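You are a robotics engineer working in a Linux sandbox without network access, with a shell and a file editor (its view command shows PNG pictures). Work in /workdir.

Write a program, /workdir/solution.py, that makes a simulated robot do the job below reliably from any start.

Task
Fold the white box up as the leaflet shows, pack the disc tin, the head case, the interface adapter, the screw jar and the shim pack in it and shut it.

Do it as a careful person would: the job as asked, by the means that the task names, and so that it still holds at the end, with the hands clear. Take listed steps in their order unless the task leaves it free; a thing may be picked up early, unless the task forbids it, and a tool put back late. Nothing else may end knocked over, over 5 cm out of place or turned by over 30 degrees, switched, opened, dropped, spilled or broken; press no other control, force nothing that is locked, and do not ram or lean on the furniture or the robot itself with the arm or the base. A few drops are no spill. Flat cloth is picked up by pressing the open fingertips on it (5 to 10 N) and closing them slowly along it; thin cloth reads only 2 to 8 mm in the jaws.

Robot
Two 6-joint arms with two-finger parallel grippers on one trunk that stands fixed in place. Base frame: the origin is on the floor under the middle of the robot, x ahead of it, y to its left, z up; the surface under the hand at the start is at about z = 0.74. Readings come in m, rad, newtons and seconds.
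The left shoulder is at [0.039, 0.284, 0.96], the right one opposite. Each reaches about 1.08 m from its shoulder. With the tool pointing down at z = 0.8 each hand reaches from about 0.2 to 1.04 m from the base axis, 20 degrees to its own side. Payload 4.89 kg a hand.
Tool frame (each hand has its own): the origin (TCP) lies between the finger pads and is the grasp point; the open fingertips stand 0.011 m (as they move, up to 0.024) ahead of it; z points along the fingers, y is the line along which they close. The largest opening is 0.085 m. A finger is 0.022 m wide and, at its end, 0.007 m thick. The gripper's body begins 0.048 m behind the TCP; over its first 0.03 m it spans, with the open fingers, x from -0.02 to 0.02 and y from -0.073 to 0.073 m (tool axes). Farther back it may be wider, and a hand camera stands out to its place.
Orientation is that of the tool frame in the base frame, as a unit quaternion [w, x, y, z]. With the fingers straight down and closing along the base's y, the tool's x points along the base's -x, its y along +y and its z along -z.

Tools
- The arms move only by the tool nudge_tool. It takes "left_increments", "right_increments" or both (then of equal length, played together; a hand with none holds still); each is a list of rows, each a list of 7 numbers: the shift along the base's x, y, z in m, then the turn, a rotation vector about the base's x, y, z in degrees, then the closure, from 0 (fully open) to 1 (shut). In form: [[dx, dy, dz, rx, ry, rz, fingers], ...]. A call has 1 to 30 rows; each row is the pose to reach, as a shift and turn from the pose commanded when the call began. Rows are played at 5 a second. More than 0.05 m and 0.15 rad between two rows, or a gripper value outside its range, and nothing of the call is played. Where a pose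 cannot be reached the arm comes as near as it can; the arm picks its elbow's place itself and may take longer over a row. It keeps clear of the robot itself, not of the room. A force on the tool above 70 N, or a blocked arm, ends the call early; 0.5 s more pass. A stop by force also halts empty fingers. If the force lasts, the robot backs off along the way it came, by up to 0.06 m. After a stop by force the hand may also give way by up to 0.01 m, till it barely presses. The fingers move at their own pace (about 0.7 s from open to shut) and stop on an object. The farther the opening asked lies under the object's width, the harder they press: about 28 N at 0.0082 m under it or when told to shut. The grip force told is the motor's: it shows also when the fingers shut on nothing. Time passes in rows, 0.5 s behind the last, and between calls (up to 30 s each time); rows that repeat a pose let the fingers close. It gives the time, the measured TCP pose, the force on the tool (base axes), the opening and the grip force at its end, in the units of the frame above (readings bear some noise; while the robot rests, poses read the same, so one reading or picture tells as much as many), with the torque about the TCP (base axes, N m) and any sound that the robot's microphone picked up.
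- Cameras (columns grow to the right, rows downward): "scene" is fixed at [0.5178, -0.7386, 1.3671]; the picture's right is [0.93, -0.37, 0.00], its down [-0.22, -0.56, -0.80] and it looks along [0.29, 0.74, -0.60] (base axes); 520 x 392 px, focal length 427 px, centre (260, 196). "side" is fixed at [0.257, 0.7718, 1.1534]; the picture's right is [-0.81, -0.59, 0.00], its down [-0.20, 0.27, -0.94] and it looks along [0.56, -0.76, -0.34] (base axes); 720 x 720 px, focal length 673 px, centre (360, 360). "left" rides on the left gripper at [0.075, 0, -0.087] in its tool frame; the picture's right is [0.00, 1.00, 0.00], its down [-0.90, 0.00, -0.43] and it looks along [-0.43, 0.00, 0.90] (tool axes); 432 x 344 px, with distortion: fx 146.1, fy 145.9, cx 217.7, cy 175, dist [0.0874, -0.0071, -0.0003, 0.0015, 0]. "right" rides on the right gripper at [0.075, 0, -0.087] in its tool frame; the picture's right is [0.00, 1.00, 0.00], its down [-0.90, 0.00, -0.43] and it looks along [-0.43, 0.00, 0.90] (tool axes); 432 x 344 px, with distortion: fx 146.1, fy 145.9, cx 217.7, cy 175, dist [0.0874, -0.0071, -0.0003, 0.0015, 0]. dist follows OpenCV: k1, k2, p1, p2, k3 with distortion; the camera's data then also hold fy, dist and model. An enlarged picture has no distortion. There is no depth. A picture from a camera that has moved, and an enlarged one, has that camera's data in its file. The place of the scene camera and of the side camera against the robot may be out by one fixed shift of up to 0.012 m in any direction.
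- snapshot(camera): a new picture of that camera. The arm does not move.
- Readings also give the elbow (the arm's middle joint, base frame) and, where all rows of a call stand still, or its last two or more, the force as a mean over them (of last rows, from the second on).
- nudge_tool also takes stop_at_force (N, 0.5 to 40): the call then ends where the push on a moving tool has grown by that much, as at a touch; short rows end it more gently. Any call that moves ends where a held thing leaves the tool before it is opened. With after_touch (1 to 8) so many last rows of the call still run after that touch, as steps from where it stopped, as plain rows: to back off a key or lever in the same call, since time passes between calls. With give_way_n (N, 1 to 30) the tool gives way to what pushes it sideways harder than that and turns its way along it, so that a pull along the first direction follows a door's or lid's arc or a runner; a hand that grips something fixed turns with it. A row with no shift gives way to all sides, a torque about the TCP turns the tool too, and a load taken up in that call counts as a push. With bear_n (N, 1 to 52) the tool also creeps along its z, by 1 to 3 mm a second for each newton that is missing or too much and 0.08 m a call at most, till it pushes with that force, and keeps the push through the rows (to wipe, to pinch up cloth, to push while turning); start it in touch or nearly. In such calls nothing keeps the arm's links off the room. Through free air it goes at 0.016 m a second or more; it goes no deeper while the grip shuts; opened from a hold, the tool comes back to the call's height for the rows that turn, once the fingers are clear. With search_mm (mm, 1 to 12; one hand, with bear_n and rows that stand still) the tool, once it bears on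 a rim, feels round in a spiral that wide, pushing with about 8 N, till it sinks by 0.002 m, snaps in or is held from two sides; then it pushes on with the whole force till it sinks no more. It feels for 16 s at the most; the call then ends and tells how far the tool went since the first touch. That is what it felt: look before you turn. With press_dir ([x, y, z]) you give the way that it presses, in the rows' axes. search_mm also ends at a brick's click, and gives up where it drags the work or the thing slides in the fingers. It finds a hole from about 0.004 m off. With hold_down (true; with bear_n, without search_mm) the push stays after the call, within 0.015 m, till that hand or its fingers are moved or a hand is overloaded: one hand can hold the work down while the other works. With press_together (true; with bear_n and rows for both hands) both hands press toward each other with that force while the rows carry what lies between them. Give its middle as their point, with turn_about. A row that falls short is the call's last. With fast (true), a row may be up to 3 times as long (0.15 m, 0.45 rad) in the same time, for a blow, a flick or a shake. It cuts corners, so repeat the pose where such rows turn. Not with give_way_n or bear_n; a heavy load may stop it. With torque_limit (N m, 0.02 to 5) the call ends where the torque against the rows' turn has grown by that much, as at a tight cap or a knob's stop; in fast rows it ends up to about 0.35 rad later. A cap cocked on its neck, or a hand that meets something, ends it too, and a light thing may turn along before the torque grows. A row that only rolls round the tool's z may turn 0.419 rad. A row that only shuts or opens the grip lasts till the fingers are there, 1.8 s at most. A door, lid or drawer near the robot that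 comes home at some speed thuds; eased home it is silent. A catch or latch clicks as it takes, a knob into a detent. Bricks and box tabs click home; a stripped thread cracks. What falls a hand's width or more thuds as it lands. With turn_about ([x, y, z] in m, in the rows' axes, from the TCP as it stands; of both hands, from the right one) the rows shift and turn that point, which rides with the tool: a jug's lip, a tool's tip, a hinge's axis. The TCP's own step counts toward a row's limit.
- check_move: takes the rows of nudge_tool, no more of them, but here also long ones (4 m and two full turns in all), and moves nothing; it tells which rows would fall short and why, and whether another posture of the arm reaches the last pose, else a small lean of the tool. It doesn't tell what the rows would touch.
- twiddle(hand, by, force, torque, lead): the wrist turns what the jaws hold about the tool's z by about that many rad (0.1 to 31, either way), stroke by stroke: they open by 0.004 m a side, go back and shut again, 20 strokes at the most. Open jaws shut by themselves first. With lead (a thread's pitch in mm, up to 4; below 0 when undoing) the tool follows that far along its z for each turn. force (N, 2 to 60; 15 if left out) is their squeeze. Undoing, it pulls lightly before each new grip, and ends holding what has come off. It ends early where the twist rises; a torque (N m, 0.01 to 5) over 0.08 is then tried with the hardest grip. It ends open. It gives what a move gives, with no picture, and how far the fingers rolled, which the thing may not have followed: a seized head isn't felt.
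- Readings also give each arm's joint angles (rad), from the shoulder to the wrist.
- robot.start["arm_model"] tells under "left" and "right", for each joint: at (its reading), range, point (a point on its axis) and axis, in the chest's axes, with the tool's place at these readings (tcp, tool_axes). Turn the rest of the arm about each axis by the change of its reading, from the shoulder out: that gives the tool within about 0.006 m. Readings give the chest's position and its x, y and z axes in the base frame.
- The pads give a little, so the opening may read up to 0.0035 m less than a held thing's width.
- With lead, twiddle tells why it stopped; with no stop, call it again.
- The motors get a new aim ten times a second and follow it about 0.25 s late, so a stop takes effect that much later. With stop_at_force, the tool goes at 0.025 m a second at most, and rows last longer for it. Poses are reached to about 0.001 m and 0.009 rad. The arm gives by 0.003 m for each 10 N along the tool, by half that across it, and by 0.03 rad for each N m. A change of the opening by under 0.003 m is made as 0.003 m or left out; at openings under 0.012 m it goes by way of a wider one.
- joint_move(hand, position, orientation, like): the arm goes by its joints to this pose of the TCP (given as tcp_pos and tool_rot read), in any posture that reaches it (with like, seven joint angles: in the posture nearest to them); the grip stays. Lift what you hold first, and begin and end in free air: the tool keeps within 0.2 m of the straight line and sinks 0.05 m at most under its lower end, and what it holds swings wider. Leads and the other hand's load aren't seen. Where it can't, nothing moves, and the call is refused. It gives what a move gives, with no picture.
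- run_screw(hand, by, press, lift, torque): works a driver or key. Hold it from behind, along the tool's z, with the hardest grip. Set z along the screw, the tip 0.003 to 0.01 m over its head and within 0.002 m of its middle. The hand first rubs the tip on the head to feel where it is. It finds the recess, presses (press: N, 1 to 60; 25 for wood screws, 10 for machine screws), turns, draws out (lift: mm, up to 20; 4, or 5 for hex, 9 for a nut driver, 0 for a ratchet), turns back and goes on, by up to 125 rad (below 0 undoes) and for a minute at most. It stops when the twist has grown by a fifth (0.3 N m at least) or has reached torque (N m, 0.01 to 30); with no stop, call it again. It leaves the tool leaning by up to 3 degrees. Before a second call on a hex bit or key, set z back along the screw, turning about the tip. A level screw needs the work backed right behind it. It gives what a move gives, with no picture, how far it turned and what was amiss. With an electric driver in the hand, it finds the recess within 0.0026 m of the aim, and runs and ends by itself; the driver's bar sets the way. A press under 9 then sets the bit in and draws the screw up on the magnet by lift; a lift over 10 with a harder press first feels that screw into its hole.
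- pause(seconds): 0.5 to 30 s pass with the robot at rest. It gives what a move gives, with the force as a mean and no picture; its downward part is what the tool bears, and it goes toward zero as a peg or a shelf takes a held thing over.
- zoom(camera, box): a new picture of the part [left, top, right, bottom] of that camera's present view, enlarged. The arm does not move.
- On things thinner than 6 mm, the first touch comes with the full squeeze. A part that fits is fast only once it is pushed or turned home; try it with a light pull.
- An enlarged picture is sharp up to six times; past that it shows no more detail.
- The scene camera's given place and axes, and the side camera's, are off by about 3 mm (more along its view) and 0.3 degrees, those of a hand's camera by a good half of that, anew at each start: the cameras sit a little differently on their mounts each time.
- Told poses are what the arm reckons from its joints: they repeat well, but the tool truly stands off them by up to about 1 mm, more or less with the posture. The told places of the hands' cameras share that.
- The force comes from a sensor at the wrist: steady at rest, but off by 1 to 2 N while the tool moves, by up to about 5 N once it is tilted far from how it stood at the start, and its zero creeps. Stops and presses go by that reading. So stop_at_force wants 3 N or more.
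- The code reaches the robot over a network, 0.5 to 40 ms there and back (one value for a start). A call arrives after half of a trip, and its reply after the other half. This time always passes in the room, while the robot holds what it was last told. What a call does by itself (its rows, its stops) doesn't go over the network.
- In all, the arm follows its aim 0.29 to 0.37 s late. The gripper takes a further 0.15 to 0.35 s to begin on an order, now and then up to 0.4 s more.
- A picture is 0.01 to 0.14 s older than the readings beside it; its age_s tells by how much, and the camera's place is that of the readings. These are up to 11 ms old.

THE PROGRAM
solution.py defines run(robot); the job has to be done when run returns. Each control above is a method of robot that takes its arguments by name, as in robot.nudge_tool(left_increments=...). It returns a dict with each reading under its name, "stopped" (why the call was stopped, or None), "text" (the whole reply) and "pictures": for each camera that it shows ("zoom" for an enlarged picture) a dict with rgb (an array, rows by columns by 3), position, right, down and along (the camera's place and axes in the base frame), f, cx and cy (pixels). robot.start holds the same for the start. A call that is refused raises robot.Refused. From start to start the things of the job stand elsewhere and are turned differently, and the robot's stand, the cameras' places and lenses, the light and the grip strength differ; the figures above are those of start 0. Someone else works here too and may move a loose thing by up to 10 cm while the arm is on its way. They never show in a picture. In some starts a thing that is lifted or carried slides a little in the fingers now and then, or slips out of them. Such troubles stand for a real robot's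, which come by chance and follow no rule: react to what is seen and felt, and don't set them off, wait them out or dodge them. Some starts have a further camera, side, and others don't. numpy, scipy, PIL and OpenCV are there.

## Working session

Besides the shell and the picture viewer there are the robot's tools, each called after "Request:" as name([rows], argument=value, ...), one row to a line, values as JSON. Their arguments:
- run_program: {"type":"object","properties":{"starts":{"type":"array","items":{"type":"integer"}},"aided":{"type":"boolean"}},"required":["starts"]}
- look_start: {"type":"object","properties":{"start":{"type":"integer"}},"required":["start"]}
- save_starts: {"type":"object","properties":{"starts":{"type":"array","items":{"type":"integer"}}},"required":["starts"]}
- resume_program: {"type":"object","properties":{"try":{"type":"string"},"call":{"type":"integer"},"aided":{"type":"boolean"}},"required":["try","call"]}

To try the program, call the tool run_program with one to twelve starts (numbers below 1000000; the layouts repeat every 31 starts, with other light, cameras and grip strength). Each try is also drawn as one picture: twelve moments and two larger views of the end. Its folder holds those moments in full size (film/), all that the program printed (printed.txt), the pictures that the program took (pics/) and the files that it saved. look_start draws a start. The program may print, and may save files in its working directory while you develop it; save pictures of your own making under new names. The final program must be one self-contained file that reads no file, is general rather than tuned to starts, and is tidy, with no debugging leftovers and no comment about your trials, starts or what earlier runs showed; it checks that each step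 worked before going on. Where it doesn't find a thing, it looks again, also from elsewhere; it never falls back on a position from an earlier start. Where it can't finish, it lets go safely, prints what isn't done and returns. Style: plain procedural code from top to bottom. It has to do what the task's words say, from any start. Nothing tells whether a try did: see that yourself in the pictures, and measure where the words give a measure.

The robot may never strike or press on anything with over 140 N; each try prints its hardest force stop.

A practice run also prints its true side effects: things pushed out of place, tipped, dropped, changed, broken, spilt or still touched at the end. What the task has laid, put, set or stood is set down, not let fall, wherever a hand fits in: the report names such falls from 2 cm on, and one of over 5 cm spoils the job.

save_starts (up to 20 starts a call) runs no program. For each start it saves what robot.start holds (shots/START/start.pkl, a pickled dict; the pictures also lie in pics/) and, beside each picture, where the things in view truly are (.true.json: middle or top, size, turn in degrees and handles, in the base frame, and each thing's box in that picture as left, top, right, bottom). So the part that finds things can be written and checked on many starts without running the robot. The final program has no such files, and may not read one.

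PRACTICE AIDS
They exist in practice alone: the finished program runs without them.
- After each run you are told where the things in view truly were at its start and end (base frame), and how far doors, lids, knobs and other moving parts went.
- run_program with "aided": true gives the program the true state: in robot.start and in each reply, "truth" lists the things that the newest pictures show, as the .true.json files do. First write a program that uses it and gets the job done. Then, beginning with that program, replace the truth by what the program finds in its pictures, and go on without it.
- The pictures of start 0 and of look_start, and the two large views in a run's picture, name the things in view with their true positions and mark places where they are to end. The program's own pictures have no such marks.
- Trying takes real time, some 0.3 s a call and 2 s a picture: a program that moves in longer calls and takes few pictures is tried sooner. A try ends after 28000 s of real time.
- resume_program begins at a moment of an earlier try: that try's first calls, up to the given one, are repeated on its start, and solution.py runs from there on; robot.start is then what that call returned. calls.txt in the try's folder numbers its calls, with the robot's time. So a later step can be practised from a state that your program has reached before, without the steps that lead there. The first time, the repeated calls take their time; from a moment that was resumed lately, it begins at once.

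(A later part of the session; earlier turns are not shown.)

View /workdir/o2.png

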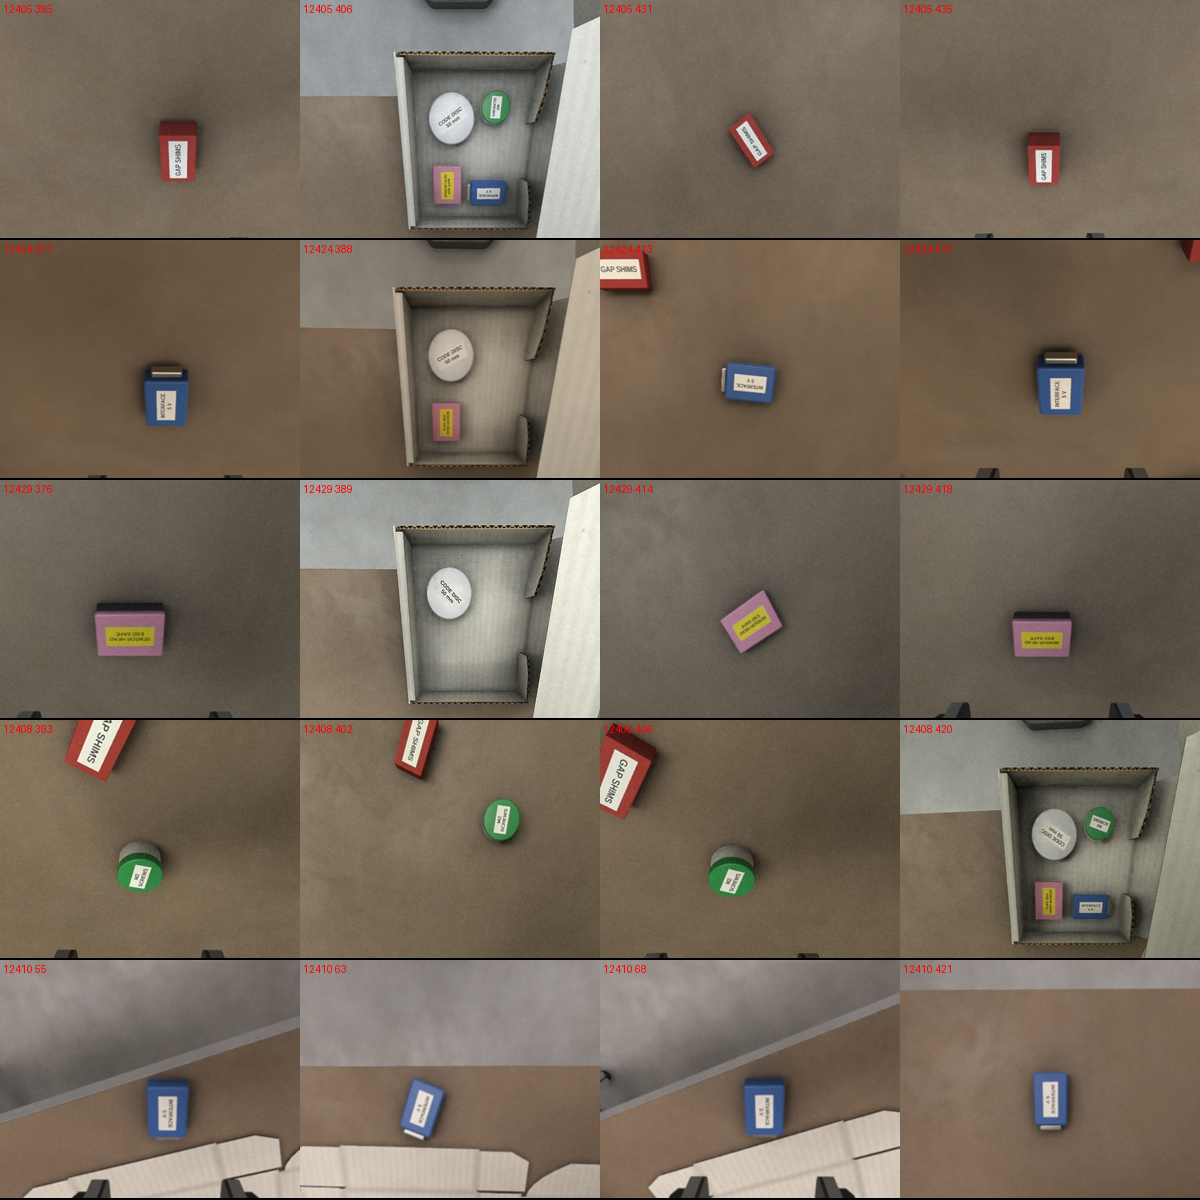

